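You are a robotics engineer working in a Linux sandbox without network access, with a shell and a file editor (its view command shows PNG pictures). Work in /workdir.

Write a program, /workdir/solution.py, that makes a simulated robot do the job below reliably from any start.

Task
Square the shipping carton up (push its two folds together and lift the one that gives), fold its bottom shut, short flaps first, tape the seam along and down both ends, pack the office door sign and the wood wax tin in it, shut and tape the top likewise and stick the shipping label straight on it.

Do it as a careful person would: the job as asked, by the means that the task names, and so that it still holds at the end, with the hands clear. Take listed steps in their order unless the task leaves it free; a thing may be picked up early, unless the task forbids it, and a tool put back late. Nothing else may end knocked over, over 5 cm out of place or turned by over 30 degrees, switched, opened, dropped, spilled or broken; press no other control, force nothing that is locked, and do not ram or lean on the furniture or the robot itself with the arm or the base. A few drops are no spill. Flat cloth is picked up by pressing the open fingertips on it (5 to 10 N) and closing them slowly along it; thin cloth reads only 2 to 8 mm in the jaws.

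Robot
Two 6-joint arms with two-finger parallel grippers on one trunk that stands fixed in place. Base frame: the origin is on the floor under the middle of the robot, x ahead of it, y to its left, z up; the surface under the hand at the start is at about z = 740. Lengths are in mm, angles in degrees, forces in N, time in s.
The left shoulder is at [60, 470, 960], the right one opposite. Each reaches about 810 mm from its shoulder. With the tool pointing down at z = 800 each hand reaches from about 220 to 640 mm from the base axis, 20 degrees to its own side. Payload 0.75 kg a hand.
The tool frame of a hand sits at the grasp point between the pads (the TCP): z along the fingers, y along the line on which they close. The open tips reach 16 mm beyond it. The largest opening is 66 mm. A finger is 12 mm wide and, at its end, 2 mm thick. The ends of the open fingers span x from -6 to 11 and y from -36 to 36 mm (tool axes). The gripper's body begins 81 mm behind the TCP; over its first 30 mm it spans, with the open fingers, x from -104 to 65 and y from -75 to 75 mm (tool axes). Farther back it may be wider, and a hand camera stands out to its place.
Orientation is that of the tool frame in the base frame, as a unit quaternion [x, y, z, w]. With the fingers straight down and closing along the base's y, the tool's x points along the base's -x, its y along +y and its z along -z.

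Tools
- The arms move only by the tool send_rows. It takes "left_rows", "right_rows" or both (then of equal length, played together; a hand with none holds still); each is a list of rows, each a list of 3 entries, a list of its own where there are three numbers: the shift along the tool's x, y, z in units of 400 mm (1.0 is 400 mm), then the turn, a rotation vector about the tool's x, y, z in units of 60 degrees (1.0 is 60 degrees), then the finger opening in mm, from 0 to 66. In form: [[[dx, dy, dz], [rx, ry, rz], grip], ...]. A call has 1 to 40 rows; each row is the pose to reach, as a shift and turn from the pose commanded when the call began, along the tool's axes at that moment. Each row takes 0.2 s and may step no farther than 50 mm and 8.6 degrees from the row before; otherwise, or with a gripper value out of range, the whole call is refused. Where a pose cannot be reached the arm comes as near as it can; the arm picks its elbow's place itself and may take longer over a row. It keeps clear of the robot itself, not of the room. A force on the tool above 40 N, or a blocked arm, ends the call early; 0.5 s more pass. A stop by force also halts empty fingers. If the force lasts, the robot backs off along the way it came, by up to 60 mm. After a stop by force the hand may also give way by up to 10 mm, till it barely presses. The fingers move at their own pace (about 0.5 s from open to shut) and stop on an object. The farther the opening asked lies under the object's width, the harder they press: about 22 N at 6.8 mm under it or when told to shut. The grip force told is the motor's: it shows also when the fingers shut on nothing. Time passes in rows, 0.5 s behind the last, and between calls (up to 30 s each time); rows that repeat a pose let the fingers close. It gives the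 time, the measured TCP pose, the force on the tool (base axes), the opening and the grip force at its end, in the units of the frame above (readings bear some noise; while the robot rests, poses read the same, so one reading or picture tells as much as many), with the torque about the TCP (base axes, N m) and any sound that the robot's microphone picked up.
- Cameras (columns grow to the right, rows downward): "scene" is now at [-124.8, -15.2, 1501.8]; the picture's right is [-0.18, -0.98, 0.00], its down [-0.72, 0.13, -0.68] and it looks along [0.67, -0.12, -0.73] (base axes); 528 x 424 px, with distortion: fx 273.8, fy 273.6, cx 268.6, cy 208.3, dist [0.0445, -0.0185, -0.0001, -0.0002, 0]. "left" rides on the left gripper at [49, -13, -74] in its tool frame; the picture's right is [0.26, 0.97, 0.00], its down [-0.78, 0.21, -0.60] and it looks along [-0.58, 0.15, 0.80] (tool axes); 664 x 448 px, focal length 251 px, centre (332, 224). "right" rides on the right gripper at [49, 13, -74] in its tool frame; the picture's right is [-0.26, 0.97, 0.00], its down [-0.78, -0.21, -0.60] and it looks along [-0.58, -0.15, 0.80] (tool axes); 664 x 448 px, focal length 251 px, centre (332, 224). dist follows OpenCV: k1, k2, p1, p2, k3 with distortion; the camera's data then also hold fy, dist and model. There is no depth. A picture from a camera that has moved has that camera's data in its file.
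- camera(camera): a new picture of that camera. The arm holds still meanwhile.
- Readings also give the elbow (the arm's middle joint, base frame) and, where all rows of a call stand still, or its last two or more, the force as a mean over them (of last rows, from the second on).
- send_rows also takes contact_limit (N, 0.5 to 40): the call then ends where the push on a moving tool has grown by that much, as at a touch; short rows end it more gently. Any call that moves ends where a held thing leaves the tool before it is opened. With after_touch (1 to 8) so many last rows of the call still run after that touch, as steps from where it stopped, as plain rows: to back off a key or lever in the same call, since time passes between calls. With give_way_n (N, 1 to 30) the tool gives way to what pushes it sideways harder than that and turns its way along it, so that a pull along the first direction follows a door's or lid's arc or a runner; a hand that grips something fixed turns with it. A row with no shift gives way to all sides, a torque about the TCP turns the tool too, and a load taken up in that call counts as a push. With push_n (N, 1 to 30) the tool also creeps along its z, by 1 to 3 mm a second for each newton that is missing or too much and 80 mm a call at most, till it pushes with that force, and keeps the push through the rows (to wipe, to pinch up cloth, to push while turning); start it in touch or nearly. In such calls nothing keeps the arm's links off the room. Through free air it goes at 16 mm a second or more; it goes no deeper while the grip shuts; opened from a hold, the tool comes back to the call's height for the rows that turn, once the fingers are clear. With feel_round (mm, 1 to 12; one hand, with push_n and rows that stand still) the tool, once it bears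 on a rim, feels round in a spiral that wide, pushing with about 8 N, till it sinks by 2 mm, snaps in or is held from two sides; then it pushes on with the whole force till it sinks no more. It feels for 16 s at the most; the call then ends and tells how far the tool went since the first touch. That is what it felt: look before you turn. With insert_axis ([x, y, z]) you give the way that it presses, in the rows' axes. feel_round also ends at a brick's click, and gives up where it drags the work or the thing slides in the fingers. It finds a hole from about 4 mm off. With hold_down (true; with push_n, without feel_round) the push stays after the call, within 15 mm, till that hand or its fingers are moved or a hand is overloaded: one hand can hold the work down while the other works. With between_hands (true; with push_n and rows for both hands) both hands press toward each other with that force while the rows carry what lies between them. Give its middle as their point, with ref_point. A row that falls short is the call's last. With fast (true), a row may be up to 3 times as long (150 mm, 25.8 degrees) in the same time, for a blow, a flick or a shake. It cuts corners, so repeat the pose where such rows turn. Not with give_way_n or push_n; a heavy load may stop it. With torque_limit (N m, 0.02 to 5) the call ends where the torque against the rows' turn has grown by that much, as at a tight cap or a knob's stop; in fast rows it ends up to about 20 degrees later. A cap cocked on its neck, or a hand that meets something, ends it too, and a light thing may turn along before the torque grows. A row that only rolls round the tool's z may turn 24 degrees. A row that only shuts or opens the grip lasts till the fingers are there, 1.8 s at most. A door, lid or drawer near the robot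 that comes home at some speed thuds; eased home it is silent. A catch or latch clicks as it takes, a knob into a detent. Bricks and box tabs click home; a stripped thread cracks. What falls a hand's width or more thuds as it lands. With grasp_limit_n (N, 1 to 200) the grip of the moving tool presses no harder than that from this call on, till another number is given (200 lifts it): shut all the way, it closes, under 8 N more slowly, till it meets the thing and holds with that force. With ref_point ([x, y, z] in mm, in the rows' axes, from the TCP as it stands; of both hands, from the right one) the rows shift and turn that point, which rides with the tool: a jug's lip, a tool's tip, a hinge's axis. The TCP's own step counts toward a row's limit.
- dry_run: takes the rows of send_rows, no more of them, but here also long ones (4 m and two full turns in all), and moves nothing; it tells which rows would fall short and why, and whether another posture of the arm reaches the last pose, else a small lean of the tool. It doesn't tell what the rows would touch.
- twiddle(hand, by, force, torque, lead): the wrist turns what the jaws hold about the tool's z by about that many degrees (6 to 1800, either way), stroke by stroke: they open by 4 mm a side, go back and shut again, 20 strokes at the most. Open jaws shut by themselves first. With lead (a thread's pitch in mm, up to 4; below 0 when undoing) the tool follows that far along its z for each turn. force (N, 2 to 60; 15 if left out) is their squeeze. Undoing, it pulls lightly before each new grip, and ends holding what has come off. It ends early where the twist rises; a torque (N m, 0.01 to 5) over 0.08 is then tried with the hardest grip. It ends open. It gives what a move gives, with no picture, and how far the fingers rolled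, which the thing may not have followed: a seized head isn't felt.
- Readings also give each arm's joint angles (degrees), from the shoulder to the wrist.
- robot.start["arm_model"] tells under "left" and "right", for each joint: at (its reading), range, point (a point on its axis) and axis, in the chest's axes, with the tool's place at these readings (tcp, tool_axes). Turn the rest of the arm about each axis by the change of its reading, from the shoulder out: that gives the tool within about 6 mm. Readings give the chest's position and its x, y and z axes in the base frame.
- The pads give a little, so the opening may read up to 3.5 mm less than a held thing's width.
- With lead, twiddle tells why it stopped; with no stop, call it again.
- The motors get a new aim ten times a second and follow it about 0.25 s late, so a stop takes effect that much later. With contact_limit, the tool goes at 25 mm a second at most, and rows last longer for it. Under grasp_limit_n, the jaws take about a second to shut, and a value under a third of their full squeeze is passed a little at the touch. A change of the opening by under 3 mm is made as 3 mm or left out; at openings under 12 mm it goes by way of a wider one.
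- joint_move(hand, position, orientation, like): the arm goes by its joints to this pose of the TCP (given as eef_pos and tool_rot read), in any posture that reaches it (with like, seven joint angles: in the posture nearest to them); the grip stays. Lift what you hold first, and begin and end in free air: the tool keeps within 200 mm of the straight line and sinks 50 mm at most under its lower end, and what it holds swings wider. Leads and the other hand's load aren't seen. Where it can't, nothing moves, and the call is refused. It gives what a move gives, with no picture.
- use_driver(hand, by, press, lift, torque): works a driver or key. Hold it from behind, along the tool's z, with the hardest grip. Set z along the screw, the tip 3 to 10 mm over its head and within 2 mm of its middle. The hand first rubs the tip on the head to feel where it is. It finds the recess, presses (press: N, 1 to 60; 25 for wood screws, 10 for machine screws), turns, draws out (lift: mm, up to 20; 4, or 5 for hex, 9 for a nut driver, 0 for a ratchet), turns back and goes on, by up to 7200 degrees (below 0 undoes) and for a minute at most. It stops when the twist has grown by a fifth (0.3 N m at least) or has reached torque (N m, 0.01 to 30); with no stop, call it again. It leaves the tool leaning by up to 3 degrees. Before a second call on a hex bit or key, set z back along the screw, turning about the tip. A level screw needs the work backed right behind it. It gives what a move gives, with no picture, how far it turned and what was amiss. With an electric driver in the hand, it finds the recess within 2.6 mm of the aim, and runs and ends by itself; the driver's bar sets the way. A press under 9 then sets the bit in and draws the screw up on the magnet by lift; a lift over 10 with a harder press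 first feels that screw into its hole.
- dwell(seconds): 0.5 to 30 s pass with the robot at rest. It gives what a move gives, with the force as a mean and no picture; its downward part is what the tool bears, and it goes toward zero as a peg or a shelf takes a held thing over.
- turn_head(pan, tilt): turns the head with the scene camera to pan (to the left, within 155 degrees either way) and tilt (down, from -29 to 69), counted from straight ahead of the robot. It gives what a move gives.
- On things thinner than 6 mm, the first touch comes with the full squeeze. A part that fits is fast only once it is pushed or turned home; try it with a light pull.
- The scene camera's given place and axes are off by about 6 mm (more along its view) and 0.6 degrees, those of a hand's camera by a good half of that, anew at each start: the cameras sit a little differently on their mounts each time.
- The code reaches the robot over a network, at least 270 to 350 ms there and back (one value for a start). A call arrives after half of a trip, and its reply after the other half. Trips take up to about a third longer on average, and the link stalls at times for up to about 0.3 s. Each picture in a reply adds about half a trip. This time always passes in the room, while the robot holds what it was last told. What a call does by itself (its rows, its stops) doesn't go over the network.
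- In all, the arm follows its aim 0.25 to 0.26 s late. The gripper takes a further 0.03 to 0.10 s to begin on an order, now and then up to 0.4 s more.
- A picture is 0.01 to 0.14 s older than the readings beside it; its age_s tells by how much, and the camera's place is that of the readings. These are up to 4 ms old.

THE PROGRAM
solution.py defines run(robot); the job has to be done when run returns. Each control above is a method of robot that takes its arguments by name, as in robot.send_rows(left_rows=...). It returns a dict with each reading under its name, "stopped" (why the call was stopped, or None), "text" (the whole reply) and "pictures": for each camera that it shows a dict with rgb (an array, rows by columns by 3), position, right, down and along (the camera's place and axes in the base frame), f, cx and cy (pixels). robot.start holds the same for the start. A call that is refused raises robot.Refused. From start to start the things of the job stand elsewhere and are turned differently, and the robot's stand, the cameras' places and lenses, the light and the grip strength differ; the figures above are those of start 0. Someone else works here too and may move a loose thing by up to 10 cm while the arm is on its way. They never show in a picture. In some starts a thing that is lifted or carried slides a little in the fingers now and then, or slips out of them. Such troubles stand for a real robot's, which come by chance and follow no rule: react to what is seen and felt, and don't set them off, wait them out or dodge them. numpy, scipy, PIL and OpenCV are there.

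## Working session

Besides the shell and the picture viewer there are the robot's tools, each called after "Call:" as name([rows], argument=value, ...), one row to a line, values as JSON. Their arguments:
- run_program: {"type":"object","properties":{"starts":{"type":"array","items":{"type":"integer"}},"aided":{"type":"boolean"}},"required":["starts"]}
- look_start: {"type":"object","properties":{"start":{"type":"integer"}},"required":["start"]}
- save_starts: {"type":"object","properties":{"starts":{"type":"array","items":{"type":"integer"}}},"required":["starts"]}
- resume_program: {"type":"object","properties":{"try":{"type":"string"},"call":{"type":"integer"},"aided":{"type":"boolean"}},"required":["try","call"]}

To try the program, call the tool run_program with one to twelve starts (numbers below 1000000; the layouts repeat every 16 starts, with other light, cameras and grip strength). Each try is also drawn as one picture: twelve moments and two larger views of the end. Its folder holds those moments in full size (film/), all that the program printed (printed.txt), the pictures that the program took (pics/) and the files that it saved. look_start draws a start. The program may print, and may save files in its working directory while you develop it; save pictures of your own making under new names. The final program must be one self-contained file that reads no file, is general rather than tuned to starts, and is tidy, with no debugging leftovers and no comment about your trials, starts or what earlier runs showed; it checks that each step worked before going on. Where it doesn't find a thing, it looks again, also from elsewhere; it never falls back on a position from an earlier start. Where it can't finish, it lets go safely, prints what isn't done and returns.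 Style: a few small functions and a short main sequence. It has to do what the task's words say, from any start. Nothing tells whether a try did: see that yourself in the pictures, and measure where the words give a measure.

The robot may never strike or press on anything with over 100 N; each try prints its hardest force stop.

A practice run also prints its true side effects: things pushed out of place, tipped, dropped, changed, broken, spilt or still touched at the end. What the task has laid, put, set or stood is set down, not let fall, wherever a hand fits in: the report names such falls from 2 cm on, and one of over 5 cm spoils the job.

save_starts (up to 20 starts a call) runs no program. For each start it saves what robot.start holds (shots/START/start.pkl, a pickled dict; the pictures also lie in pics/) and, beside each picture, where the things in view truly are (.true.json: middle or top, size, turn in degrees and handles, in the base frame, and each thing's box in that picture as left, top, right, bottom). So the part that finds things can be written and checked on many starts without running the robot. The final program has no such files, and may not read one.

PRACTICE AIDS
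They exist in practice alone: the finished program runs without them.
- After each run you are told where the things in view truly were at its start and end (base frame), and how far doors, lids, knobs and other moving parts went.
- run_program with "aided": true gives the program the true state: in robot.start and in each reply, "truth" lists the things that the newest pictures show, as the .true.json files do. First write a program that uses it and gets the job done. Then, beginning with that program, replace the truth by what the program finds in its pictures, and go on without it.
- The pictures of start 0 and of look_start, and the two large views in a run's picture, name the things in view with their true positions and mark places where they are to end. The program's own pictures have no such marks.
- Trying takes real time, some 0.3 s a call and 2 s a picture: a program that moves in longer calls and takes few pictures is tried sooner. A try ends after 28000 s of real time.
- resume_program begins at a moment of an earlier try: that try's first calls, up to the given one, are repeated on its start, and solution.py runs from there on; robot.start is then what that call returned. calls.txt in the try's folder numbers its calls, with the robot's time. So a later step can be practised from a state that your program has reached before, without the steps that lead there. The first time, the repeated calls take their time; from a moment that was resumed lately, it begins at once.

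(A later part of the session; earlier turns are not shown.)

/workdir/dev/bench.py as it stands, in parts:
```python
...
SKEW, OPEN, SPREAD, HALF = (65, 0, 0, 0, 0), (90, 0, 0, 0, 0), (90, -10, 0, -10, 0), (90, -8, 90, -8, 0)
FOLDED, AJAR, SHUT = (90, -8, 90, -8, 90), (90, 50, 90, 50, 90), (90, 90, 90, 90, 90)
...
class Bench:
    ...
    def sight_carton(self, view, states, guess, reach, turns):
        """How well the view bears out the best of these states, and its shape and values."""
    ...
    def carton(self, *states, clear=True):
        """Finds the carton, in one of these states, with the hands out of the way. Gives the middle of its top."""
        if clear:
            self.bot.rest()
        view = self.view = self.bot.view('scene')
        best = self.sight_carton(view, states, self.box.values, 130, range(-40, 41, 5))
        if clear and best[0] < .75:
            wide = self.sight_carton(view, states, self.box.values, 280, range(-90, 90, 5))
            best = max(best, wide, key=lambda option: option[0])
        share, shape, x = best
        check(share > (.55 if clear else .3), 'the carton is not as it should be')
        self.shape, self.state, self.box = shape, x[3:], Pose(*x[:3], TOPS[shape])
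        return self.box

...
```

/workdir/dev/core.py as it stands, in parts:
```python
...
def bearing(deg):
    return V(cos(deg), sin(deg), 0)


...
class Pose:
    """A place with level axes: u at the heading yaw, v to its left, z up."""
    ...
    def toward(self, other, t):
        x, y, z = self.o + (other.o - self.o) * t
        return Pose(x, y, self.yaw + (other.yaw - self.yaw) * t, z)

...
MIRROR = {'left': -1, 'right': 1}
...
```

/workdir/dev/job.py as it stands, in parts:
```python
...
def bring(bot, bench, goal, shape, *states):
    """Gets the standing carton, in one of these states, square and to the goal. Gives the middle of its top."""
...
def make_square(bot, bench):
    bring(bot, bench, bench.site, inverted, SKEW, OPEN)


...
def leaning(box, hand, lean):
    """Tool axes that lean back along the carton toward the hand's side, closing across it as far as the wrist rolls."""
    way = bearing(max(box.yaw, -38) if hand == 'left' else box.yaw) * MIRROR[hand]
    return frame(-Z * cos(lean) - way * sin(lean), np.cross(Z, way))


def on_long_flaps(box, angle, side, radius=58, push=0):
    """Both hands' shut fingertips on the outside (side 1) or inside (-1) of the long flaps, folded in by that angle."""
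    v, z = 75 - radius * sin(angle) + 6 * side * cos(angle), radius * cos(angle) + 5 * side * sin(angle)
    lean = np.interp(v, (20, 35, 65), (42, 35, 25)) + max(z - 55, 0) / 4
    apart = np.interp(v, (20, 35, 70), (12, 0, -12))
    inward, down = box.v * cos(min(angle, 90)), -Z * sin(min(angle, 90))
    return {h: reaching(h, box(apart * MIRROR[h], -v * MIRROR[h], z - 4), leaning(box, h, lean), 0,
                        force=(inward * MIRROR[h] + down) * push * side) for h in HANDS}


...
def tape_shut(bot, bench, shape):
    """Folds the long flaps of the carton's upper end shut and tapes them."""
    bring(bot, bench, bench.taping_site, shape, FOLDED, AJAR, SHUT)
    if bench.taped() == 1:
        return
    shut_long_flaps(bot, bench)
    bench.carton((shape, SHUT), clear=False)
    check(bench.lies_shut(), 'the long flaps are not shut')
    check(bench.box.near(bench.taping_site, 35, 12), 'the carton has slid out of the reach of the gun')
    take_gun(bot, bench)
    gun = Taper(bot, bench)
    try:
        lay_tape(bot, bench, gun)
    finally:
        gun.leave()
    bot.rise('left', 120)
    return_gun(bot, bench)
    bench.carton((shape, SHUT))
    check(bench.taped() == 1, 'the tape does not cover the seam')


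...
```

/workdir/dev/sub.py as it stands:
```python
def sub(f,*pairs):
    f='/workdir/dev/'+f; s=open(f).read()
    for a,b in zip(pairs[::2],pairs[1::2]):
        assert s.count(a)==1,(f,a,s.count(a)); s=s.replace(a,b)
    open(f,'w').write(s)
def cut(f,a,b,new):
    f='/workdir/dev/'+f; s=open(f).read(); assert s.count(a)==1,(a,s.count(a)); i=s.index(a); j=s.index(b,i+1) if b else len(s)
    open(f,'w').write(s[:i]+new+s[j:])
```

```bash
cd /workdir/dev; cat core.py motion.py
```

```text
import cv2
import numpy as np
from scipy.ndimage import gaussian_filter1d, map_coordinates
from scipy.spatial.transform import Rotation

HANDS = ('left', 'right')
X, Y, Z = np.eye(3)
TABLE = 740.0
TIP = 16.0


class Trouble(Exception):
    """A step did not work."""


def check(condition, complaint):
    if not condition:
        raise Trouble(complaint)


# ---------------------------------------------------------------- geometry

def V(*a):
    return np.array(a, float)


def norm(v):
    return float(np.linalg.norm(v))


def unit(v):
    return np.asarray(v, float) / norm(v)


def cos(deg):
    return np.cos(np.radians(deg))


def sin(deg):
    return np.sin(np.radians(deg))


def wrap(deg, period=360):
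    return (deg + period / 2) % period - period / 2


def heading(v):
    return float(np.degrees(np.arctan2(v[1], v[0])))


def bearing(deg):
    return V(cos(deg), sin(deg), 0)


def turn_by(vec):
    return cv2.Rodrigues(np.radians(np.asarray(vec, float)))[0]


def turn_of(R):
    return np.degrees(Rotation.from_matrix(R).as_rotvec())


def rot(axis, deg):
    return turn_by(unit(axis) * deg)


def frame(z, y):
    """Tool axes with the fingers along z, closing as nearly along y as can be."""
    z = unit(z)
    y = unit(y - z * (y @ z))
    return np.column_stack([np.cross(y, z), y, z])


class Pose:
    """A place with level axes: u at the heading yaw, v to its left, z up."""

    def __init__(self, x, y, yaw, z=TABLE):
        self.o, self.yaw = V(x, y, z), float(yaw)
        self.u, self.v = bearing(yaw), bearing(yaw + 90)

    def __call__(self, u, v=0.0, z=0.0):
        return self.o + self.u * u + self.v * v + Z * z

    @property
    def values(self):
        return V(*self.o[:2], self.yaw)

    def at(self, z):
        return Pose(*self.values, z)

    def raised(self, by):
        return self.at(self.o[2] + by)

    def toward(self, other, t):
        x, y, z = self.o + (other.o - self.o) * t
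        return Pose(x, y, self.yaw + (other.yaw - self.yaw) * t, z)

    def near(self, other, mm, degrees):
        return norm((self.o - other.o)[:2]) < mm and abs(wrap(self.yaw - other.yaw, 180)) < degrees

    def local(self, points):
        return (np.asarray(points) - self.o) @ np.column_stack([self.u, self.v, Z])

    def outline(self, u0, u1, v0, v1):
        corners = [self(u0, v0), self(u1, v0), self(u1, v1), self(u0, v1), self(u0, v0)]
        return np.vstack([np.linspace(a, b, int(norm(b - a) / 15) + 2) for a, b in zip(corners, corners[1:])])

    def gap(self, points, u0, u1, v0, v1):
        """Distance of the nearest point from a rectangle; negative inside."""
        u, v = self.local(points).T[:2]
        du, dv = np.maximum(u0 - u, u - u1), np.maximum(v0 - v, v - v1)
        return float((np.hypot(np.maximum(du, 0), np.maximum(dv, 0)) + np.minimum(np.maximum(du, dv), 0)).min())


# ---------------------------------------------------------------- arm model

SHOULDER = {'left': V(60, 470, 960), 'right': V(60, -470, 960)}
MIRROR = {'left': -1, 'right': 1}
FLANGE = frame(X, Y)
REACH = 602.0
STIFFNESS = V(1.5, 4.5, 3.5, 1.0, 2.5, 0.2)
LOW, HIGH = V(-170, -100, 20, -172, -102, -172), V(170, 68.5, 170, 172, 123, 172)


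def links(hand, q):
    """Elbow, wrist, TCP and tool axes at the joint angles q."""
    s = MIRROR[hand]
    waist = rot(Z, s * q[0])
    elbow = SHOULDER[hand] + waist @ rot(Y, q[1]) @ V(60, 0, 300)
    R = waist @ rot(Y, q[1] + q[2] - 90)
    wrist = elbow + 300 * R[:, 0]
    R = R @ rot(X, s * q[3]) @ rot(Y, q[4]) @ rot(X, s * q[5])
    return elbow, wrist, wrist + 200 * R[:, 0], R @ FLANGE


def forward(hand, q):
    return links(hand, q)[2:]


def inverse(hand, p, R, bend):
    """Joint angles for a tool pose, with the wrist bent down (bend 1) or up (-1); beyond reach, for the nearest."""
    s, w = MIRROR[hand], p - 200 * R[:, 2] - SHOULDER[hand]
    d, upper, kink = np.clip(norm(w), 50, REACH), np.hypot(60, 300), np.arctan2(60, 300)
    q0 = heading(w)
    q1 = np.degrees(np.arctan2(norm(w[:2]), w[2]) - np.arccos((upper ** 2 + d * d - 9e4) / (2 * upper * d)) - kink)
    q2 = 180 - np.degrees(np.arccos((upper ** 2 + 9e4 - d * d) / (600 * upper)) - kink)
    M = (rot(Z, q0) @ rot(Y, q1 + q2 - 90)).T @ R @ FLANGE.T
    a, b, c = np.degrees([np.arctan2(bend * M[1, 0], -bend * M[2, 0]), np.arccos(np.clip(M[0, 0], -1, 1)),
                          np.arctan2(bend * M[0, 1], bend * M[0, 2])])
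    return V(s * q0, q1, q2, s * a, bend * b, s * c)


def spare_reach(hand, p, R):
    return REACH - norm(p - 200 * R[:, 2] - SHOULDER[hand])


def ease(hand, poses):
    """How far (degrees, or twice as many mm) a path stays from the arm's limits and from a straight wrist."""
    least, last = 99.0, None
    for p, R, *_ in poses:
        q = inverse(hand, p, R, 1)
        if last is not None and np.abs(q - last).max() > 170:
            return -50
        least, last = min(least, spare_reach(hand, p, R) / 2, (q - LOW).min(), (HIGH - q).min(), q[4] - 8), q
    return least


def loaded(hand, p, R, *loads):
    """The pose to command so that the soft arm stands at (p, R) while it exerts these (force, point) loads."""
    q, torque = inverse(hand, p, R, 1), np.zeros(6)
    p, R = forward(hand, q)
    for k, nudge in enumerate(np.eye(6) * .1):
        p2, R2 = forward(hand, q + nudge)
        torque[k] = sum(force @ (p2 + R2 @ R.T @ (point - p) - point) for force, point in loads) / np.radians(100)
    return forward(hand, q + torque / STIFFNESS)


def reaching(hand, point, R, grip=None, ahead=TIP, force=None):
    """The waypoint with the fingertips at the point, exerting that force. Far out, the hand leans to its shoulder."""
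    for _ in range(30):
        if spare_reach(hand, point - ahead * R[:, 2], R) > 14:
            break
        R = rot(np.cross(R[:, 2], point - SHOULDER[hand]), 1) @ R
    p = point - ahead * R[:, 2]
    return (p, R, grip) if force is None else (*loaded(hand, p, R, (force, point)), grip)


# ---------------------------------------------------------------- motion

REST = {'left': (V(240, 430, 1070), rot(Y, -20) @ frame(-Z, Y)), 'right': (V(230, -490, 1070), rot(Y, -20) @ frame(-Z, Y))}


class Arm:
    """One arm. Poses are true ones: the calibrated errors are taken out on the way to the motors."""

    def __init__(self, hand, reading):
        self.hand = hand
        self.offsets, self.base, self.trim = np.zeros(6), np.zeros(3), np.zeros(6)
        self.read(reading)
        self.adopt(self.raw)
        self.lost = True
        self.grip = float(np.clip(self.width, 0, 66))

    def read(self, reading):
        def get(name):
            return reading[self.hand + '_' + name]

        self.raw = V(*get('eef_pos')), Rotation.from_quat(get('tool_rot')).as_matrix()
        self.q = np.delete(V(*get('joint angles')), 2)
        self.force, self.width = V(*get('force')), get('width')

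    @property
    def pose(self):
        p, R = forward(self.hand, self.q + self.offsets)
        return p + self.base, R

    @property
    def tip(self):
        p, R = self.pose
        return p + TIP * R[:, 2]

    def shifted(self, p, R, sign):
        """The pose with the joint offsets added or taken off. The wrist's fades out where its way is uncertain."""
        q = inverse(self.hand, p, R, 1 if self.q[4] > 0 else -1)
        return forward(self.hand, q + sign * self.offsets * V(1, 1, 1, 1, min(1, abs(q[4]) / 15), 1))

    def command(self, p, R):
        return self.shifted(p + self.trim[:3] - self.base, turn_by(self.trim[3:]) @ R, -1)

    def adopt(self, sent):
        """Takes note of a commanded pose that the robot has set by itself."""
        p, R = self.shifted(*sent, 1)
        self.sent, self.aim = sent, (p + self.base - self.trim[:3], turn_by(-self.trim[3:]) @ R)

    def miss(self):
        p, R = self.pose
        return np.r_[self.aim[0] - p, turn_of(self.aim[1] @ R.T)]

    def arc(self, p, R, grip=None):
        """Waypoints of a move on which the tool's point goes straight, and its axes turn as the joints find easiest."""
        q0, q1 = inverse(self.hand, *self.aim, 1), inverse(self.hand, p, R, 1)
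        steps = np.linspace(0, 1, int(np.abs(q1 - q0).max() / 6) + 2)[1:]
        bowed = [forward(self.hand, q0 + (q1 - q0) * t) for t in steps]
        straight = [(self.aim[0] + (p - self.aim[0]) * t, axes) for t, (_, axes) in zip(steps, bowed)]
        if ease(self.hand, [self.aim] + straight) < min(5, ease(self.hand, [self.aim]) - 2, ease(self.hand, [(p, R)]) - 2):
            straight = [(V(*b[:2], max(b[2], s[2])), axes) for (b, axes), (s, _) in zip(bowed, straight)]
        return [(*pose, grip) for pose in straight]


def between(a, b, t):
    return a[0] + (b[0] - a[0]) * t, a[1] @ turn_by(turn_of(a[1].T @ b[1]) * t)


def paced(start, poses):
    """The start and the poses, none of them farther from the one before than a row may step."""
    path = [start]
    for pose in poses:
        steps = max(norm(pose[0] - path[-1][0]) / 49, norm(turn_of(path[-1][1].T @ pose[1])) / 7.8)
        path.append(pose if steps < 1 else between(path[-1], pose, 1 / steps))
    return path


def row(base, pose, grip):
    return [list(base[1].T @ (pose[0] - base[0]) / 400), list(turn_of(base[1].T @ pose[1]) / 60), float(grip)]


def together(*stations):
    return {hand: [station[hand] for station in stations] for hand in HANDS}


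class Bot:
    def __init__(self, robot):
        self.robot, self.heard = robot, ''
        self.arms = {hand: Arm(hand, robot.start) for hand in HANDS}
        self.left, self.right = self.arms.values()
        self.errors = {'scene': np.zeros(6), 'left': np.zeros(15), 'right': np.zeros(15)}
        self.gains = {}

    def call(self, name, **args):
        try:
            reply = getattr(self.robot, name)(**args)
        except self.robot.Refused as refusal:
            raise Trouble(str(refusal)) from None
        if 'left_eef_pos' in reply:
            for arm in self.arms.values():
                arm.read(reply)
        if reply.get('stopped'):
            for arm in self.arms.values():
                if arm.hand + '_rows' not in args:
                    arm.adopt(arm.raw)
                arm.lost = True
        self.heard += reply['text'].partition('heard:')[2].partition('\n')[0]
        return reply

    def view(self, name):
        picture = self.call('camera', camera=name)['pictures'][name]
        view = View(picture, name, self.arms[name].q if name in HANDS else None, self.errors[name], self.gains.get(name))
        self.gains[name] = view.gains
        return view

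    def correct(self, errors):
        self.errors = errors
        for hand, arm in self.arms.items():
            arm.offsets, arm.base = errors[hand][6:12], errors[hand][12:]
            arm.adopt(arm.sent)

    def sample(self, paths, step, turn):
        """Cuts waypoints (place[, axes[, opening]]; None keeps one) into rows that the hands play together."""
        now = {h: (*self.arms[h].aim, self.arms[h].grip) for h in paths}
        dense = {h: [] for h in paths}
        for k in range(max(map(len, paths.values()))):
            goal = {}
            for h, path in paths.items():
                given = (*path[min(k, len(path) - 1)], None, None)
                goal[h] = tuple(old if new is None else new for old, new in zip(now[h], given))
            n = max(max(norm(goal[h][0] - now[h][0]) / step, norm(turn_of(now[h][1].T @ goal[h][1])) / turn)
                    for h in paths)
            n = max(1, int(np.ceil(n)))
            for h in paths:
                dense[h] += [(*between(now[h], goal[h], i / n), goal[h][2]) for i in range(1, n + 1)]
            now = goal
        return dense

    def play(self, dense, options):
        """Sends one call's rows, and tells why it was stopped, if it was."""
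        sent = {h: paced(self.arms[h].sent, [self.arms[h].command(p, R) for p, R, _ in d]) for h, d in dense.items()}
        rows = {h + '_rows': [row(s[0], pose, w[2]) for pose, w in zip(s[1:], dense[h])] for h, s in sent.items()}
        reply = self.call('send_rows', **rows, **options)
        stopped = reply['stopped'] or 'a pose is out of reach' * ('out of reach' in reply['text'])
        for h, s in sent.items():
            arm = self.arms[h]
            arm.grip, arm.lost = dense[h][-1][2], arm.lost or bool(stopped) or 'push_n' in options
            if 'as far along' in stopped:
                k = int(stopped.split('row ')[1].split()[0])
                line = s[k][0] - s[k - 1][0]
                arm.adopt(between(s[k - 1], s[k], (arm.raw[0] - s[k - 1][0]) @ line / max(line @ line, 1e-6)))
            elif stopped:
                arm.adopt(arm.raw)
            else:
                arm.sent, arm.aim = s[-1], dense[h][-1][:2]
        return stopped

    def push_on(self, step=30, turn=6.5, hold=0, **args):
        """Moves the named hands through their waypoints till something stops them, and tells what did."""
        paths = {h: args.pop(h) for h in HANDS if h in args}
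        dense = self.sample({h: p if isinstance(p, list) else [p] for h, p in paths.items()}, step, turn)
        dense = {h: d + d[-1:] * hold for h, d in dense.items()}
        stopped = ''
        while not stopped and next(iter(dense.values())):
            n = min(40, len(next(iter(dense.values()))))
            for h, d in dense.items():
                n = min([n] + [k for k in range(1, n) if norm(turn_of(self.arms[h].aim[1].T @ d[k][1])) > 100])
            stopped = self.play({h: d[:n] for h, d in dense.items()}, args)
            dense = {h: d[n:] for h, d in dense.items()}
        return stopped

    def move(self, **args):
        stopped = self.push_on(**args)
        check(not stopped, stopped)

    def can_follow(self, hand, path):
        """Whether the arm can fly to these waypoints and go through them without meeting the robot's body."""
        arm = self.arms[hand]
        rows = [row(arm.sent, arm.command(p, R), arm.grip) for p, R, *_ in (arm.arc(*path[0])[::2] + path)[-40:]]
        return 'short by' not in self.call('dry_run', **{hand + '_rows': rows})['text']

    def grip(self, hold=2, **openings):
        self.move(hold=hold, **{h: (None, None, opening) for h, opening in openings.items()})

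    def rise(self, hand, by):
        p, R = self.arms[hand].aim
        self.move(**{hand: reaching(hand, p + Z * by, R, ahead=0)})

    def fly(self, **goals):
        """Moves through free air."""
        for h in goals:
            if self.arms[h].lost or self.arms[h].q[4] < 0:
                self.resync(h)
            self.arms[h].trim = np.zeros(6)
            self.arms[h].adopt(self.arms[h].sent)
        self.move(step=38, **{h: self.arms[h].arc(*goal) for h, goal in goals.items()})

    def rest(self, *hands):
        away = [h for h in hands or HANDS if self.arms[h].lost or norm(self.arms[h].aim[0] - REST[h][0]) > 1]
        if away:
            self.fly(**{h: REST[h] for h in away})

    def settle(self, *hands, tolerance=1.5, tries=3):
        """Takes out the sag and lag of the soft joints."""
        most = V(9, 9, 9, 3, 3, 3)
        for _ in range(tries):
            off = [h for h in hands if norm(self.arms[h].miss() * V(1, 1, 1, 1.5, 1.5, 1.5)) > tolerance]
            if not off:
                return
            for h in off:
                self.arms[h].trim += np.clip(self.arms[h].miss() * V(1, 1, 1, .7, .7, .7), -most, most)
            self.move(**{h: self.arms[h].aim for h in off})

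    def resync(self, hand):
        """Makes the commanded pose a known one again, with the wrist bent down."""
        arm = self.arms[hand]
        q = np.clip(inverse(hand, *arm.raw, 1), LOW + 1, HIGH - 1)
        p, R = forward(hand, q)
        try:
            self.call('joint_move', hand=hand, position=list(p), like=list(np.insert(q, 2, 0)),
                      orientation=list(Rotation.from_matrix(R).as_quat()))
        except Trouble:
            return
        arm.trim, arm.lost = np.zeros(6), False
        arm.adopt((p, R))
```

```bash
cd /workdir/dev; cat vision.py dbg.py mk.py
```

```text
# ---------------------------------------------------------------- vision

def level_grid(xs, ys, z):
    xs, ys = np.meshgrid(xs, ys)
    return np.dstack([xs, ys, np.full(xs.shape, z)])


TABLE_TINT = V(.865, .985, 1.15)
TABLE_TOP = level_grid(np.arange(330, 650, 5), np.arange(-500, 340, 5), TABLE).reshape(-1, 3)


class View:
    """A picture with the place and axes of its camera, and its colours."""

    def __init__(self, picture, name, q, error, gains=None):
        self.name, self.q = name, q
        self.given = V(*picture['position']), np.column_stack([picture[way] for way in ('right', 'down', 'along')])
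        self.eye, self.axes = true_camera(self, error)
        self.focal, self.centre = V(picture['f'], picture.get('fy', picture['f'])), V(picture['cx'], picture['cy'])
        self.dist = picture.get('dist', np.zeros(5))
        rgb = cv2.GaussianBlur(picture['rgb'].astype(np.float32), (0, 0), .6)
        self.gains = self.white_balance(rgb) if gains is None else gains
        r, g, b = (rgb * self.gains).astype(np.float32).transpose(2, 0, 1)
        warm, red, light = (r - b) / (r + b + 20), (r - g) / (r + g + 20), (r + g + b) / 3
        rosy, table = (r - 2 * g + b) / (r + g + 30), (warm < -.05) & (light > 35)
        bare = self.at(light, TABLE_TOP)[self.at(table, TABLE_TOP) > .9]
        usual = np.median(bare) if len(bare) > 50 else 120
        white = (light > min(1.35 * usual, 225)) & (abs(warm) < .09)
        self.warm, self.light, self.table = warm, light, table
        self.colours = {
            'card': (r - b, (warm > .07) & (red < .2), table),
            'wood': (r - b, (warm > .12) & (red > .15) & (red < .33), table),
            'gun': (r - b, (warm > .2) & (red > .17), warm < .15),
            'red': (rosy * 200, rosy > .19, rosy < .19),
            'lid': (g - b, (warm > .01) & (red < .085) & (light > .9 * usual), warm < .01),
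            'paper': (light, white, ~white & (warm < .2)),
        }

    def white_balance(self, rgb):
        """The gains that give the bluest part of the table top its known tint."""
        seen = np.column_stack([self.at(rgb[..., k], TABLE_TOP) for k in range(3)])
        seen = seen[(seen.sum(1) > 150) & (seen.max(1) < 245)]
        if len(seen) < 100:
            return np.ones(3)
        warm = seen[:, 0] / seen[:, 2]
        tint = np.median(seen[warm < np.percentile(warm, 45)], 0)
        return np.clip(TABLE_TINT * tint.mean() / tint, .85, 1.15)

    def sees(self, points):
        return (points - self.eye) @ self.axes

    def pixels(self, seen):
        xy = seen[..., :2] / np.maximum(seen[..., 2:], 1)
        r2 = np.minimum((xy ** 2).sum(-1, keepdims=True), 2.5)
        return self.centre + self.focal * xy * (1 + r2 * (self.dist[0] + r2 * (self.dist[1] + r2 * self.dist[4])))

    def sample(self, image, pixels):
        return map_coordinates(image.astype(np.float32), [pixels[..., 1], pixels[..., 0]], order=1)

    def at(self, image, points):
        return self.sample(image, self.pixels(self.sees(points)))

    def fit(self, colour, shape, guess, spread, radii):
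        x, (count,) = refine([self], colour, lambda x: [[self.sees(solid) for solid in shape(x)]], guess, spread, radii)
        return x, count

    def bears_out(self, colour, solids):
        """The share of the solids' outline that has their colour within and another beyond."""
        contrast, inside, _ = self.colours[colour]
        seen = [self.sees(solid) for solid in solids]
        weights, normals = self.outline(seen)
        within, beyond = (self.pixels(weights @ np.vstack(seen)) + normals * k for k in (-2, 2))
        falls = self.sample(contrast / (self.light + 20), within) / 2 > self.sample(contrast / (self.light + 20), beyond)
        return self.sample(inside, within) @ falls / (len(falls) + 1)

    def outline(self, solids):
        """Points on the outline of convex solids (camera axes), as weights of their corners, and the outward ways."""
        flat = [self.focal * s[:, :2] / np.maximum(s[:, 2:], 1) for s in solids]
        starts = np.cumsum([0] + [len(s) for s in solids])
        hulls, samples, normals = [], [], []
        for s, xy, start in zip(solids, flat, starts):
            if s[:, 2].min() < 8:
                continue
            ring = cv2.convexHull(xy.astype(np.float32), returnPoints=False).ravel()
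            sides = xy[np.roll(ring, -1)] - xy[ring]
            lengths = np.hypot(*sides.T)
            out = sides[:, ::-1] * V(1, -1) / np.maximum(lengths, 1e-6)[:, None]
            hulls.append((out, (out * xy[ring]).sum(1)))
            for i, j, length, n in zip(ring, np.roll(ring, -1), lengths, out):
                count = min(int(length / 2.5 + .7), 20)
                samples += [(start + i, start + j, (k + .5) / count) for k in range(count)]
                normals += [n] * count
        weights, normals = np.zeros((len(samples), starts[-1])), np.reshape(normals, (-1, 2))
        for row, (i, j, t) in zip(weights, samples):
            row[[i, j]] = 1 - t, t
        seen = weights @ np.vstack(solids)
        free = np.ones(len(seen), bool)
        for step in (.03, 3):
            probe = self.focal * seen[:, :2] / seen[:, 2:] + normals * step
            for out, limit in hulls:
                free &= (probe @ out.T - limit).max(1) > 0
        return weights[free], normals[free]

    def edges(self, solids, colour, radius):
        """The outline's points for which the picture shows an edge nearby, their outward ways and the edges' pixels."""
        contrast, inside, outside = self.colours[colour]
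        weights, normals = self.outline(solids)
        steps = np.arange(-radius - 3, radius + 3.1, .5)
        line = self.pixels(weights @ np.vstack(solids))[:, None] + normals[:, None] * steps[:, None]
        fall = -gaussian_filter1d(self.sample(contrast, line), 1.2, order=1)
        fits = (self.sample(inside, line[:, 2:-10]) > .5) & (self.sample(outside, line[:, 11:-1]) > .5)
        peak = (fall[:, 6:-6] >= fall[:, 5:-7]) & (fall[:, 6:-6] > fall[:, 7:-5])
        score = fall[:, 6:-6] * fits * peak / (1 + (steps[6:-6] / radius) ** 2)
        found = np.flatnonzero(score.max(1, initial=0) > 1)
        k = score[found].argmax(1) + 6
        before, top, after = (fall[found, k + i] for i in (-1, 0, 1))
        shift = (before - after) / (before - 2 * top + after) / 4
        return weights[found], normals[found], line[found, k] + normals[found] * shift[:, None]


def refine(views, colour, seen, guess, spread, radii):
    """Fits the values x, known to lie about spread from the guess, so that the outlines seen(x) meet the edges.

    seen(x) gives the solids in each view's camera axes. Also returns the number of edge points met in each view.
    """
    x, spread = V(*guess), V(*spread)
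    for radius in radii:
        marks = [view.edges(solids, colour, radius) for view, solids in zip(views, seen(x))]

        def offsets(x):
            return [((view.pixels(weights @ np.vstack(solids)) - pixels) * normals).sum(1)
                    for view, solids, (weights, normals, pixels) in zip(views, seen(x), marks)]

        error = np.concatenate(offsets(x))
        slopes = np.column_stack([np.concatenate(offsets(x + nudge / 100)) - error for nudge in np.diag(spread)]) * 100
        step = np.zeros(len(x))
        for scale in np.geomspace(radius, max(radius / 6, .5), 8):
            trusted = slopes.T / (1 + ((error + slopes @ step) / scale) ** 2) / max(scale, 1.5) ** 2
            step = -np.linalg.solve(trusted @ slopes + np.eye(len(x)), trusted @ error + (x - guess) / spread)
        x = x + step * spread
    return x, [int((abs(e) < 1).sum()) for e in offsets(x)]


def search(view, colour, shape, guess, reach, turns, cell=3):
    """Where, within reach of the guess (x, y, yaw, ...), the shape best covers its colour, and how well (up to 1)."""
    _, inside, outside = view.colours[colour]
    corners = np.vstack(shape(guess))
    z = corners[:, 2].mean()

    def shadow(points):
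        return (view.eye + (points - view.eye) * (z - view.eye[2]) / (points[:, 2:] - view.eye[2]))[:, :2] - guess[:2]

    size, far = int(np.hypot(*shadow(corners).T).max() / cell * 1.1) + 6, int(reach / cell)
    grid = np.arange(-size - far, size + far + 1) * cell
    score = view.at(inside * 1. - outside, level_grid(guess[0] + grid, guess[1] + grid, z))
    best = -1, guess
    for turn in turns:
        x = V(*guess[:2], guess[2] + turn, *guess[3:])
        mask = np.zeros((2 * size + 1,) * 2, np.float32)
        for solid in shape(x):
            cv2.fillConvexPoly(mask, cv2.convexHull((shadow(solid) / cell + size).round().astype(np.int32)), 1)
        stencil = 2 * mask - cv2.dilate(mask, np.ones((9, 9)))
        _, match, _, place = cv2.minMaxLoc(cv2.matchTemplate(score, stencil / abs(stencil).sum(), cv2.TM_CCORR))
        x[:2] += (V(*place) - far) * cell
        best = max(best, (match, x), key=lambda option: option[0])
    return best


# ---------------------------------------------------------------- shapes

def block(origin, *spans):
    """The corners of a block, given as (axis, from, to) three times."""
    (a, *da), (b, *db), (c, *dc) = spans
    return np.array([origin + a * i + b * j + c * k for i in da for j in db for k in dc])


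def drum(centre, radius, *heights):
    ring = np.array([bearing(a) for a in range(0, 360, 15)]) * radius * 1.005
    return np.vstack([centre + ring + Z * z for z in heights])


def carton(shear, upper, lower):
    """Walls and flaps about the carton's middle: x along its length, z along its tube.

    The flaps' angles count inward, in the order: at -y, +x, +y, -x.
    """
    long, short = X * 110, bearing(shear) * 75
    folds = [-long - short, long - short, long + short, short - long]
    solids = []
    for k in range(4):
        middle, half = (folds[k] + folds[k - 3]) / 2, (110, 75)[k % 2]
        along = (folds[k - 3] - middle) / half
        out = V(along[1], -along[0], 0)
        solids.append(block(middle, (along, -half, half), (out, 0, 4), (Z, -50.5, 50.5)))
        for up, angle in ((Z, upper[k]), (-Z, lower[k])):
            way, face = up * cos(angle) - out * sin(angle), out * cos(angle) + up * sin(angle)
            solids.append(block(middle + out * 2 + up * (50.5, 46.8)[k % 2], (along, 3 - half, half - 3), (way, 0, 76), (face, -2, 2)))
    return solids


def placed(solids, x, z=TABLE):
    return [solid @ rot(Z, x[2]).T + V(x[0], x[1], z) for solid in solids]


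def lying(x):
    """The carton on a long wall: that wall's middle and yaw, and the shear."""
    centre = V(75 * cos(x[3]), 0, 4 + 75 * sin(x[3]))
    return placed([solid @ rot(X, 90).T + centre for solid in carton(x[3], [0] * 4, [0] * 4)], x)


def flat_carton(x):
    return lying(V(*x[:3], 2))


def inverted(x):
    """The carton standing on its open flaps: middle, yaw, shear and the upper flaps' angles."""
    return placed(carton(x[3], x[4:8], [0] * 4), x, TABLE + 126.5)


def upright(x):
    """The carton on its shut bottom: middle, yaw, shear and the top flaps' angles."""
    return placed(carton(x[3], x[4:8], [90] * 4), x, TABLE + 52.5)


def sign_shape(x):
    return placed([block(0, (X, -75, 75), (Y, -22.5, 22.5), (Z, 0, 24))], x)


def tin_shape(x):
    return placed([drum(0, 24, 26)], x)


def bevelled(x0, x1, y0, y1, z0, z1):
    return np.vstack([block(0, (X, x0, x1), (Y, y0 + k, y1 - k), (Z, z0 + 3 - k, z1 - 3 + k)) for k in (0, 3)])


GUN_BODY = [drum(V(38, 8, 0), 54, -24, 25), bevelled(-151, -22, -28, -6.5, -15, 16)]
GUN_RED = [drum(V(41, 9, 0), 38.7, 21), bevelled(-152, -22, -28, -8.6, -14, 13)]


def gun_shape(x):
    return placed(GUN_BODY, x, TABLE + 29)


def label_shape(x, z=TABLE + 75):
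    return placed([block(0, (X, -57, 57), (Y, -38, 38), (Z, 0, .2))], x, z)


# ---------------------------------------------------------------- calibration

SURVEY = {'left': [(300, 230, 930), (430, 120, 1000), (270, 60, 1040), (400, 10, 900),
                   (450, 200, 920), (330, -40, 960), (260, 130, 900), (380, 90, 1060)],
          'right': [(300, -130, 930), (450, -250, 1000), (280, -330, 1040), (440, -440, 900),
                    (420, -150, 920), (330, -420, 960), (250, -230, 900), (420, -300, 1060)]}


def survey_pose(hand, k, target):
    """A pose from which the hand's camera sees the target past the fingers, rolled further for each k."""
    p = V(*SURVEY[hand][k])
    q = inverse(hand, p, frame(target - p, Y), 1)
    R = forward(hand, V(*q[:5], 42 * k - 147))[1] @ rot(Y, 12)
    return (p, R, 0) if ease(hand, [(p, R)]) > 6 else None


def true_camera(view, error):
    """Where a picture was truly taken from, given the camera's error and, for a hand's camera, its arm's."""
    eye, axes = view.given
    if view.name in HANDS:
        (p, R), (p2, R2) = forward(view.name, view.q), forward(view.name, view.q + error[6:12])
        eye, axes = p2 + error[12:] + R2 @ R.T @ (eye - p), R2 @ R.T @ axes
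    return eye + axes @ error[:3], axes @ turn_by(error[3:6])


def solve_errors(views, flat):
    """The errors of the cameras and arms that make all views agree on the flat carton, and the edge points met."""
    def errors(x):
        return {'scene': x[3:9], 'left': x[9:24], 'right': x[24:]}

    def seen(x):
        solids, cameras = flat_carton(x), [true_camera(view, errors(x)[view.name]) for view in views]
        return [[(solid - eye) @ axes for solid in solids] for eye, axes in cameras]

    spread = [30, 30, 3, 6, 6, 9, .6, .6, .6] + [3, 3, 4, .4, .4, .4, .6, .4, .4, 2.5, 2.5, 3.5, 4, 4, 3] * 2
    x, counts = refine(views, 'card', seen, np.r_[flat, np.zeros(36)], spread, (50, 35, 20, 10, 5, 3, 2))
    return errors(x), counts


# ---------------------------------------------------------------- DEV ONLY
import pickle as _pk, base64 as _b64, traceback as _tb, json as _js
np.set_printoptions(precision=1, suppress=True, linewidth=190)
class _D: n=0; log={}; out=open('log.txt','w'); pics=[]; truth=None; t=0; known={}; step=0
def P_(*a): print(*a,file=_D.out,flush=True)
def T(name):
    for x in _D.truth or []:
        if x['name']==name: return x
def I_(v): return '['+' '.join('%d'%round(float(x)) for x in v)+']'
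def tstate():
    o=[]
    for x in _D.truth or []:
        n=x['name']
        if n.startswith('shipping carton'):
            n=''.join(w[0] for w in n.split()[2:]) if 'back' not in n else 'B'+''.join(w[0] for w in n.split()[3:])
            if 'now' in x:
                if abs(x['now'])>1 and n not in('Bw','rw') and not(n.endswith('bf') and _D.step>10 and x['now']>86): o.append('%s=%.0f'%(n,x['now']))
            elif n=='': o.append('C%s y%.0f t%s'%(I_(x['centre']),x['yaw'],x.get('tilt')))
    return ' '.join(sorted(o))
_call=Bot.call
def call(self,name,**a):
    r=_call(self,name,**a); _D.n+=1; _D.t=r.get('clock',_D.t)
    if r.get('truth'):
        _D.truth=r['truth']
        for x in r['truth']:
            if x['name'] in ('office door sign','wood wax tin','red tape gun','label feeder','leaflet','shipping label'):
                old=_D.known.get(x['name'])
                if old is not None and norm(V(*x['centre'])-old)>8 and not any(a.grip<1 for a in self.arms.values()) and (x['name'] in('label feeder','leaflet') or x['centre'][2]<775): P_('   MOVED',x['name'],I_(old),I_(x['centre']),x.get('tilt'))
                _D.known[x['name']]=V(*x['centre'])
    if name=='camera':
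        _D.pics.append((_D.n,a['camera'],{k:v for k,v in r['pictures'][a['camera']].items() if k!='rgb'},_pk.loads(_pk.dumps({h:x.__dict__ for h,x in self.arms.items()})),_D.truth,dict(errors=self.errors,gains=self.gains.get(a['camera']),bench=_bs(_D.bench),step=_D.step)))
        cv2.imwrite('p%03d_%s.png'%(_D.n,a['camera']),r['pictures'][a['camera']]['rgb'][:,:,::-1])
        if _D.step: P_('#%d pic %s'%(_D.n,a['camera']))
    ex=[l for l in r['text'].split('\n') if not l.startswith(('left_','right_','chest','head','clock','left joints','right joints','taken','stops so','stopped'))]
    if ex: P_('   !',' | '.join(ex)[:200])
    return r
Bot.call=call
_play=Bot.play
def play(self,dense,options):
    st=_play(self,dense,options)
    s='#%d %.0fs %s'%(_D.n,_D.t,next((f.name for f in _tb.extract_stack()[::-1] if f.name not in('play','rise','push_on','move','fly','hover','rest','grip','settle','go','take','let_go','press_down')),''))
    for h in dense:
        a=self.arms[h]; m=-a.miss()
        s+=' %s%s e%s F%s w%.0f'%(h[0].upper(),I_(a.pose[0]),I_(m[:3]),I_(a.force),a.width)
    if _D.step: P_(s,('STOP '+st[11:70]) if st else '',tstate())
    return st
Bot.play=play
_tp=Bench.taped
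def taped(self):
    line=[self.box(u) for u in range(-105,106,15)]+[self.box(-114,0,z) for z in range(-10,-61,-10)]
    w=self.view.at(self.view.warm,np.array([[p+self.box.v*v for v in range(-52,53,2)] for p in line])); e=w-(w[:,:1]+w[:,-1:])/2; m=e>.13
    r=_tp(self); P_('   TAPED',r,I_(100*np.minimum(e[:,22],e[:,30])),'mid',I_([(np.arange(-52,53,2)[k].mean() if k.any() else 99) for k in m[[0,3,7,11,14,16]]])); return r
Bench.taped=taped
_hd=Bench.holds
def holds(self,thing):
    g=self.glance; vs=[]; self.glance=lambda *a:(vs.append(g(*a)),vs[0])[1]
    r=_hd(self,thing); del self.glance; floor=np.array([self.box(u,v,-78) for u in range(-90,91,4) for v in range(-56,57,4)])
    P_('   HOLDS',thing.name,r,['%.3f'%vs[0].at(vs[0].colours[c][1],floor).mean() for c in('wood','lid')]); return r
Bench.holds=holds
def _pv(p): return None if p is None else (*p.values,p.o[2])
def _vp(v): return None if v is None else Pose(*v)
def _bs(b): return dict(edge=b.edge,site=_pv(b.site),box=_pv(b.box),shape=b.shape and b.shape.__name__,state=b.state,grip=b.grip,things=[(_pv(t.place),_pv(t.home),t.held) for t in b.things])
def _restore(b,s):
    b.edge,b.site,b.box,b.shape,b.state,b.grip=s['edge'],_vp(s['site']),_vp(s['box']),s['shape'] and globals()[s['shape']],s['state'],s['grip']
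    if b.edge: far=max(b.edge-265,0); b.taping_site=Pose(340 + far, -130 - .6 * far, -41 - .11 * far)
    for t,(p,h,held) in zip(b.things,s['things']): t.place,t.home,t.held=_vp(p),_vp(h),held
def _mark(bot,bench):
    _D.log[_D.n]=_pk.dumps(({h:a.__dict__ for h,a in bot.arms.items()},bot.errors,bot.gains,_bs(bench),_D.n,_D.step))
    _pk.dump(_D.log,open('states.pkl','wb')); _pk.dump(_D.pics,open('pics.pkl','wb'))
def tbox():
    c=T('shipping carton inside')
    if c and c['top'][2]>800: return V(*c['top'][:2]),c['yaw']
    c=T('shipping carton inside'); a,b=T('shipping carton'),T('shipping carton back wall')
    if a and b and a.get('tilt',0)>60: return (V(*a['centre'])+V(*b['centre']))[:2]/2,a['yaw']
    if a and a.get('tilt',0)<30 and c: return (V(*c['top'])+bearing(c['yaw']+90)*45)[:2],c['yaw']
_sc=Bench.sight_carton
def sight_carton(self,view,states,guess,reach,turns):
    m,shape,x=r=_sc(self,view,states,guess,reach,turns); t=tbox()
    P_('   CARTON %s %.2f'%(shape.__name__,m),I_(x),'err '+I_([*(x[:2]-t[0]),wrap(x[2]-t[1],180)]) if t else '',tstate())
    return r
Bench.sight_carton=sight_carton
_TN={'door sign':'office door sign','wax tin':'wood wax tin','tape gun':'red tape gun','label':'shipping label'}
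_sight=Thing.sight
def sight(self,view,guess,reach,turns):
    p=_sight(self,view,guess,reach,turns); t=T(_TN[self.name]); m=search(view,self.colour,self.shape,guess,reach,turns if len(self.turns)>1 else [0])[0]
    P_('   SIGHT',self.name,view.name,'%.2f'%m,p and I_(p.values),'err '+str(V(*(p.o[:2]-t['centre'][:2]),wrap(p.yaw-t['yaw']-90*(self.name=='label'),180)*(self.name!='wax tin'))) if p and t else t and t['centre'])
    return p
Thing.sight=sight
_sg=sight_grip
def sight_grip(bot,bench):
    try: _sg(bot,bench)
    finally:
        g=T('red tape gun'); e=''
        if g:
            (p,R),(A,pt)=bot.right.pose,gun_grip(bench.grip); e=R.T@(p-R@A.T@pt-V(*g['centre']))
        P_('   GRIP',bench.grip,e)
_go=Taper.go
def troller(self):
    g,c=T('red tape gun'),T('shipping carton inside')
    if not(g and c and g.get('handles')): return ''
    b=self.bench.box; tb=Pose(*c['top'][:2],b.yaw+wrap(c['yaw']-b.yaw,180),b.o[2]); R=self.bot.right.pose[1]@gun_grip(self.bench.grip)[0].T
    d=unit(V(*g['centre'])-V(*g['handles'][0])); n=unit(R[:,2]-d*(d@R[:,2])); x=rot(n,-10.2)@d; y=np.cross(n,x)
    return 'true %s slope %.0f box %s'%(I_(tb.local(V(*g['centre'])+x*141.5-y*50.5)),np.degrees(np.arctan2(-x[2],x@tb.u)),I_([*b.local(tb.o)[:2],tb.yaw-b.yaw]))
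def go(self,*a,**k):
    h=len(self.bot.heard); r=_go(self,*a,**k); P_('   roller',I_(a),I_(r),troller(self),'F'+I_(self.bot.right.force@np.column_stack([self.bench.box.u,self.bench.box.v,Z])),'w%.0f'%self.bot.right.width,self.bot.heard[h:]); return r
Taper.go=go
CAMP={'left':V(49,-13,-74),'right':V(49,13,-74)}
def camaxes(h):
    s=1 if h=='left' else -1
    a=unit(V(-.58,.15*s,.8)); r=unit(V(.26*s,.97,0)); r=unit(r-a*(r@a)); return np.column_stack([r,np.cross(a,r),a])
def dview(h,eye,target,up):
    a=unit(target-eye); r=unit(np.cross(a,up)); R=np.column_stack([r,np.cross(a,r),a])@camaxes(h).T
    return eye-R@CAMP[h],R
def look(b,h,eye,target):
    opts=[]
    for a in range(0,360,30):
        d=unit(target-eye); up=rot(d,a)@unit(np.cross(d,Y+X*.1)); p=dview(h,eye,target,up); opts.append((min(ease(h,[p]),20)+min(p[0][2]-TIP-780,0)+min((p[0]+p[1]@V(-104,0,-95))[2]-800,0)-norm(turn_of(p[1].T@b.arms[h].aim[1]))/30,p))
    e,p=max(opts,key=lambda o:o[0])
    if e>-3: b.fly(**{h:p}); b.view(h); b.move(**{h:(b.arms[h].aim[0]+Z*80,)})
def run(robot):
    global TRIES; TRIES=globals().get('DEVTRIES',2)
    st=robot.start; extra=0
    if 'left_eef_pos' not in st:
        st=robot.dwell(seconds=.5); extra=1; r0=robot
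        class W:
            start=st
            def __getattr__(s,k): return getattr(r0,k)
        robot=W()
    bot=Bot(robot); bench=_D.bench=Bench(bot); _D.truth=st.get('truth')
    if globals().get('RESUME'):
        arms,bot.errors,bot.gains,s,_D.n,_D.step=_pk.loads(_b64.b64decode(RESUME)); _D.n+=extra; _restore(bench,s)
        for h in HANDS: bot.arms[h].__dict__.update(arms[h])
    steps=plan(bench); out=[]
    try:
        if 'exp' in globals(): exp(bot,bench); globals().setdefault('LAST',0)
        while _D.step<min(len(steps),globals().get('LAST',99)):
            name,step,*args=steps[_D.step]; _mark(bot,bench); P_('=== %d %s #%d %.0fs'%(_D.step,name,_D.n,_D.t))
            def logged(*a):
                try: step(*a)
                except Trouble as t: P_('*** TROUBLE',t); raise
            if not persist(bot,bench,logged,*args): print('FAILED at',name); P_('*** FAILED'); break
            _D.step+=1
    except Exception:
        P_(_tb.format_exc()); print(_tb.format_exc()[-600:])
    _mark(bot,bench); P_('=== end %d #%d %.0fs'%(_D.step,_D.n,_D.t)); print('step',_D.step,'%.0fs'%_D.t)
import sys,glob,pickle,base64,os
# mk.py LAST [run call] | mk.py final | mk.py x.py run call   (x.py defines exp(bot,bench); call is a picture or step mark)
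a=sys.argv[1:]
open('/workdir/solution.py','w').write('def run(robot): raise SystemExit("build failed")')
parts=[p for p in open('/workdir/dev/parts.txt').read().split()]
src=''.join(open('/workdir/dev/'+p).read() for p in parts+['dbg.py']*(a[0]!='final'))
if a[0].endswith('.py'): src+='\n'+open('/workdir/dev/'+a[0]).read()
elif a[0]!='final': src+='\nLAST=%s\n'%a[0]
if len(a)>1:
    run=sorted(glob.glob('/workdir/runs/'+a[1]+'*'))[-1]; n=int(a[2])
    st=pickle.load(open(run+'/states.pkl','rb')).get(n)
    if st is None:
        ps=pickle.load(open(run+'/pics.pkl','rb')); _,name,c,arms,truth,x=[p for p in ps if p[0]==n][0]
        gains={p[1]:p[5]['gains'] for p in ps if p[5]['gains'] is not None}
        st=pickle.dumps((arms,x['errors'],gains,x['bench'],n,x['step']))
    src+='\nRESUME=%r\n'%base64.b64encode(st).decode()
    print(run)
open('/workdir/solution.py','w').write(src); compile(src,'s','exec')
```

```bash
cd /workdir/dev; cat > a.py <<'E'
from sub import sub,cut
sub('job.py',"way = bearing(max(box.yaw, -38) if hand == 'left' else box.yaw) * MIRROR[hand]","way = bearing(-38 if hand == 'left' and -62 < box.yaw < -38 else box.yaw) * MIRROR[hand]",
"apart = np.interp(v, (20, 35, 70), (12, 0, -12))","apart = np.interp(v, (20, 35, 70), (12, 0, -12)) if side > 0 else 0",
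"    bring(bot, bench, bench.site, inverted, SKEW, OPEN)","    bring(bot, bench, bench.site.turned(8), inverted, SKEW, OPEN)",
"    bring(bot, bench, bench.taping_site, shape, FOLDED, AJAR, SHUT)","    bring(bot, bench, bench.taping_site.turned(-4), shape, FOLDED, AJAR, SHUT)")
sub('core.py',"    def toward(self, other, t):","    def turned(self, by):\n        return Pose(*self.o[:2], self.yaw + by, self.o[2])\n\n    def toward(self, other, t):")
cut('bench.py',"        best = self.sight_carton(view, states, self.box.values, 130","        share, shape, x = best","""        looks = [(30, range(-10, 11, 5)), (130, range(-40, 41, 5))] + [(280, range(a, a + 45, 5)) for a in (-90, -45, 0, 45)]
        best = 0,
        for reach, turns in looks if clear else looks[:2]:
            if best[0] < .75:
                best = max(best, self.sight_carton(view, states, self.box.values, reach, turns), key=lambda option: option[0])
""")
E
python3 a.py; cat sub.py; sed -n '/def carton(self/,/return self.box/p' bench.py; cat fk.sh; cat layouts.json | head -c 1500
```

```text
def sub(f,*pairs):
    f='/workdir/dev/'+f; s=open(f).read()
    for a,b in zip(pairs[::2],pairs[1::2]):
        assert s.count(a)==1,(f,a,s.count(a)); s=s.replace(a,b)
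    open(f,'w').write(s)
def cut(f,a,b,new):
    f='/workdir/dev/'+f; s=open(f).read(); assert s.count(a)==1,(a,s.count(a)); i=s.index(a); j=s.index(b,i+1) if b else len(s)
    open(f,'w').write(s[:i]+new+s[j:])
    def carton(self, *states, clear=True):
        """Finds the carton, in one of these states, with the hands out of the way. Gives the middle of its top."""
        if clear:
            self.bot.rest()
        view = self.view = self.bot.view('scene')
        looks = [(30, range(-10, 11, 5)), (130, range(-40, 41, 5))] + [(280, range(a, a + 45, 5)) for a in (-90, -45, 0, 45)]
        best = 0,
        for reach, turns in looks if clear else looks[:2]:
            if best[0] < .75:
                best = max(best, self.sight_carton(view, states, self.box.values, reach, turns), key=lambda option: option[0])
        share, shape, x = best
        check(share > (.55 if clear else .3), 'the carton is not as it should be')
        self.shape, self.state, self.box = shape, x[3:], Pose(*x[:3], TOPS[shape])
        return self.box
cd /workdir/dev; (python3 fake.py 0 1 2 3 4 5 6 7 > /tmp/f1 2>&1 & python3 fake.py 8 9 10 11 12 13 14 15 > /tmp/f2 2>&1; wait); cat /tmp/f1 /tmp/f2 | sed "s/'//g; s/  */ /g; s/: //g" | paste -sd' ' | sed 's/ \([0-9]* edge\)/\n\1/g' | cut -c1-330
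[[236.0, [[359.0, 60.0, 87.0], [353.0, 209.0, 32.0], [443.0, -514.0, 5.0], [562.0, 62.0, 14.0], [500.97114317029974, -161.5, -120.0]]], [244.0, [[424.0, 276.0, -89.0], [318.0, 128.0, 43.0], [460.0, -479.0, 17.0], [603.0, 140.0, -10.0], [394.93832906395585, -138.64488196906754, -87.0]]], [226.0, [[345.0, 70.0, 39.0], [294.0, 224.0, 10.0], [450.0, -567.0, 7.0], [480.0, 108.0, -13.0], [355.46666218300805, -152.35314297038656, -75.0]]], [274.0, [[368.0, 7.0, 87.0], [475.0, -27.0, -56.0], [492.0, -563.0, 14.0], [505.0, 170.0, -12.0], [494.4459753267812, -209.9604490731896, -81.0]]], [236.0, [[396.0, 79.0, 88.0], [425.0, 205.0, 71.0], [495.0, -493.0, 17.0], [539.0, 96.0, -16.0], [395.8903822616921, -148.86095868151438, -86.0]]], [272.0, [[423.0, 37.0, -43.0], [500.0, 220.0, -74.0], [465.0, -586.0, 0.0], [585.0, 96.0, -7.0], [499.1732232551449, -171.41359520805548, -79.0]]], [320.0, [[460.0, -29.0, -26.0], [385.0, 156.0, -89.0], [534.0, -641.0, 24.0], [550.0, 151.0, -25.0], [546.7975432332819, -247.90576474687262, -108.0]]], [234.0, [[330.0, 81.0, 8.0], [567.0, 235.0, -64.0], [477.0, -532.0, 20.0], [536.0, 91.0, 6.0], [387.93832906395585, -161.64488196906754, -87.0]]], [288.0, [[406.0, 142.0, -7.0], [423.0, 258.0, -49.0], [525.0, -460.0, -5.0], [599.0, 179.0, -27.0], [400.7975432332819, -87.09423525312737, -72.0]]], [226.0, [[335.0, 72.0, 10.0], [390.0, 204.0, 66.0], [476.0, -457.0, 11.0], [545.0, 128.0, 21.0], [416.0337140183366, -99.84327328747685, -73.0]]], [298.0, [[439.0, 135.0
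```

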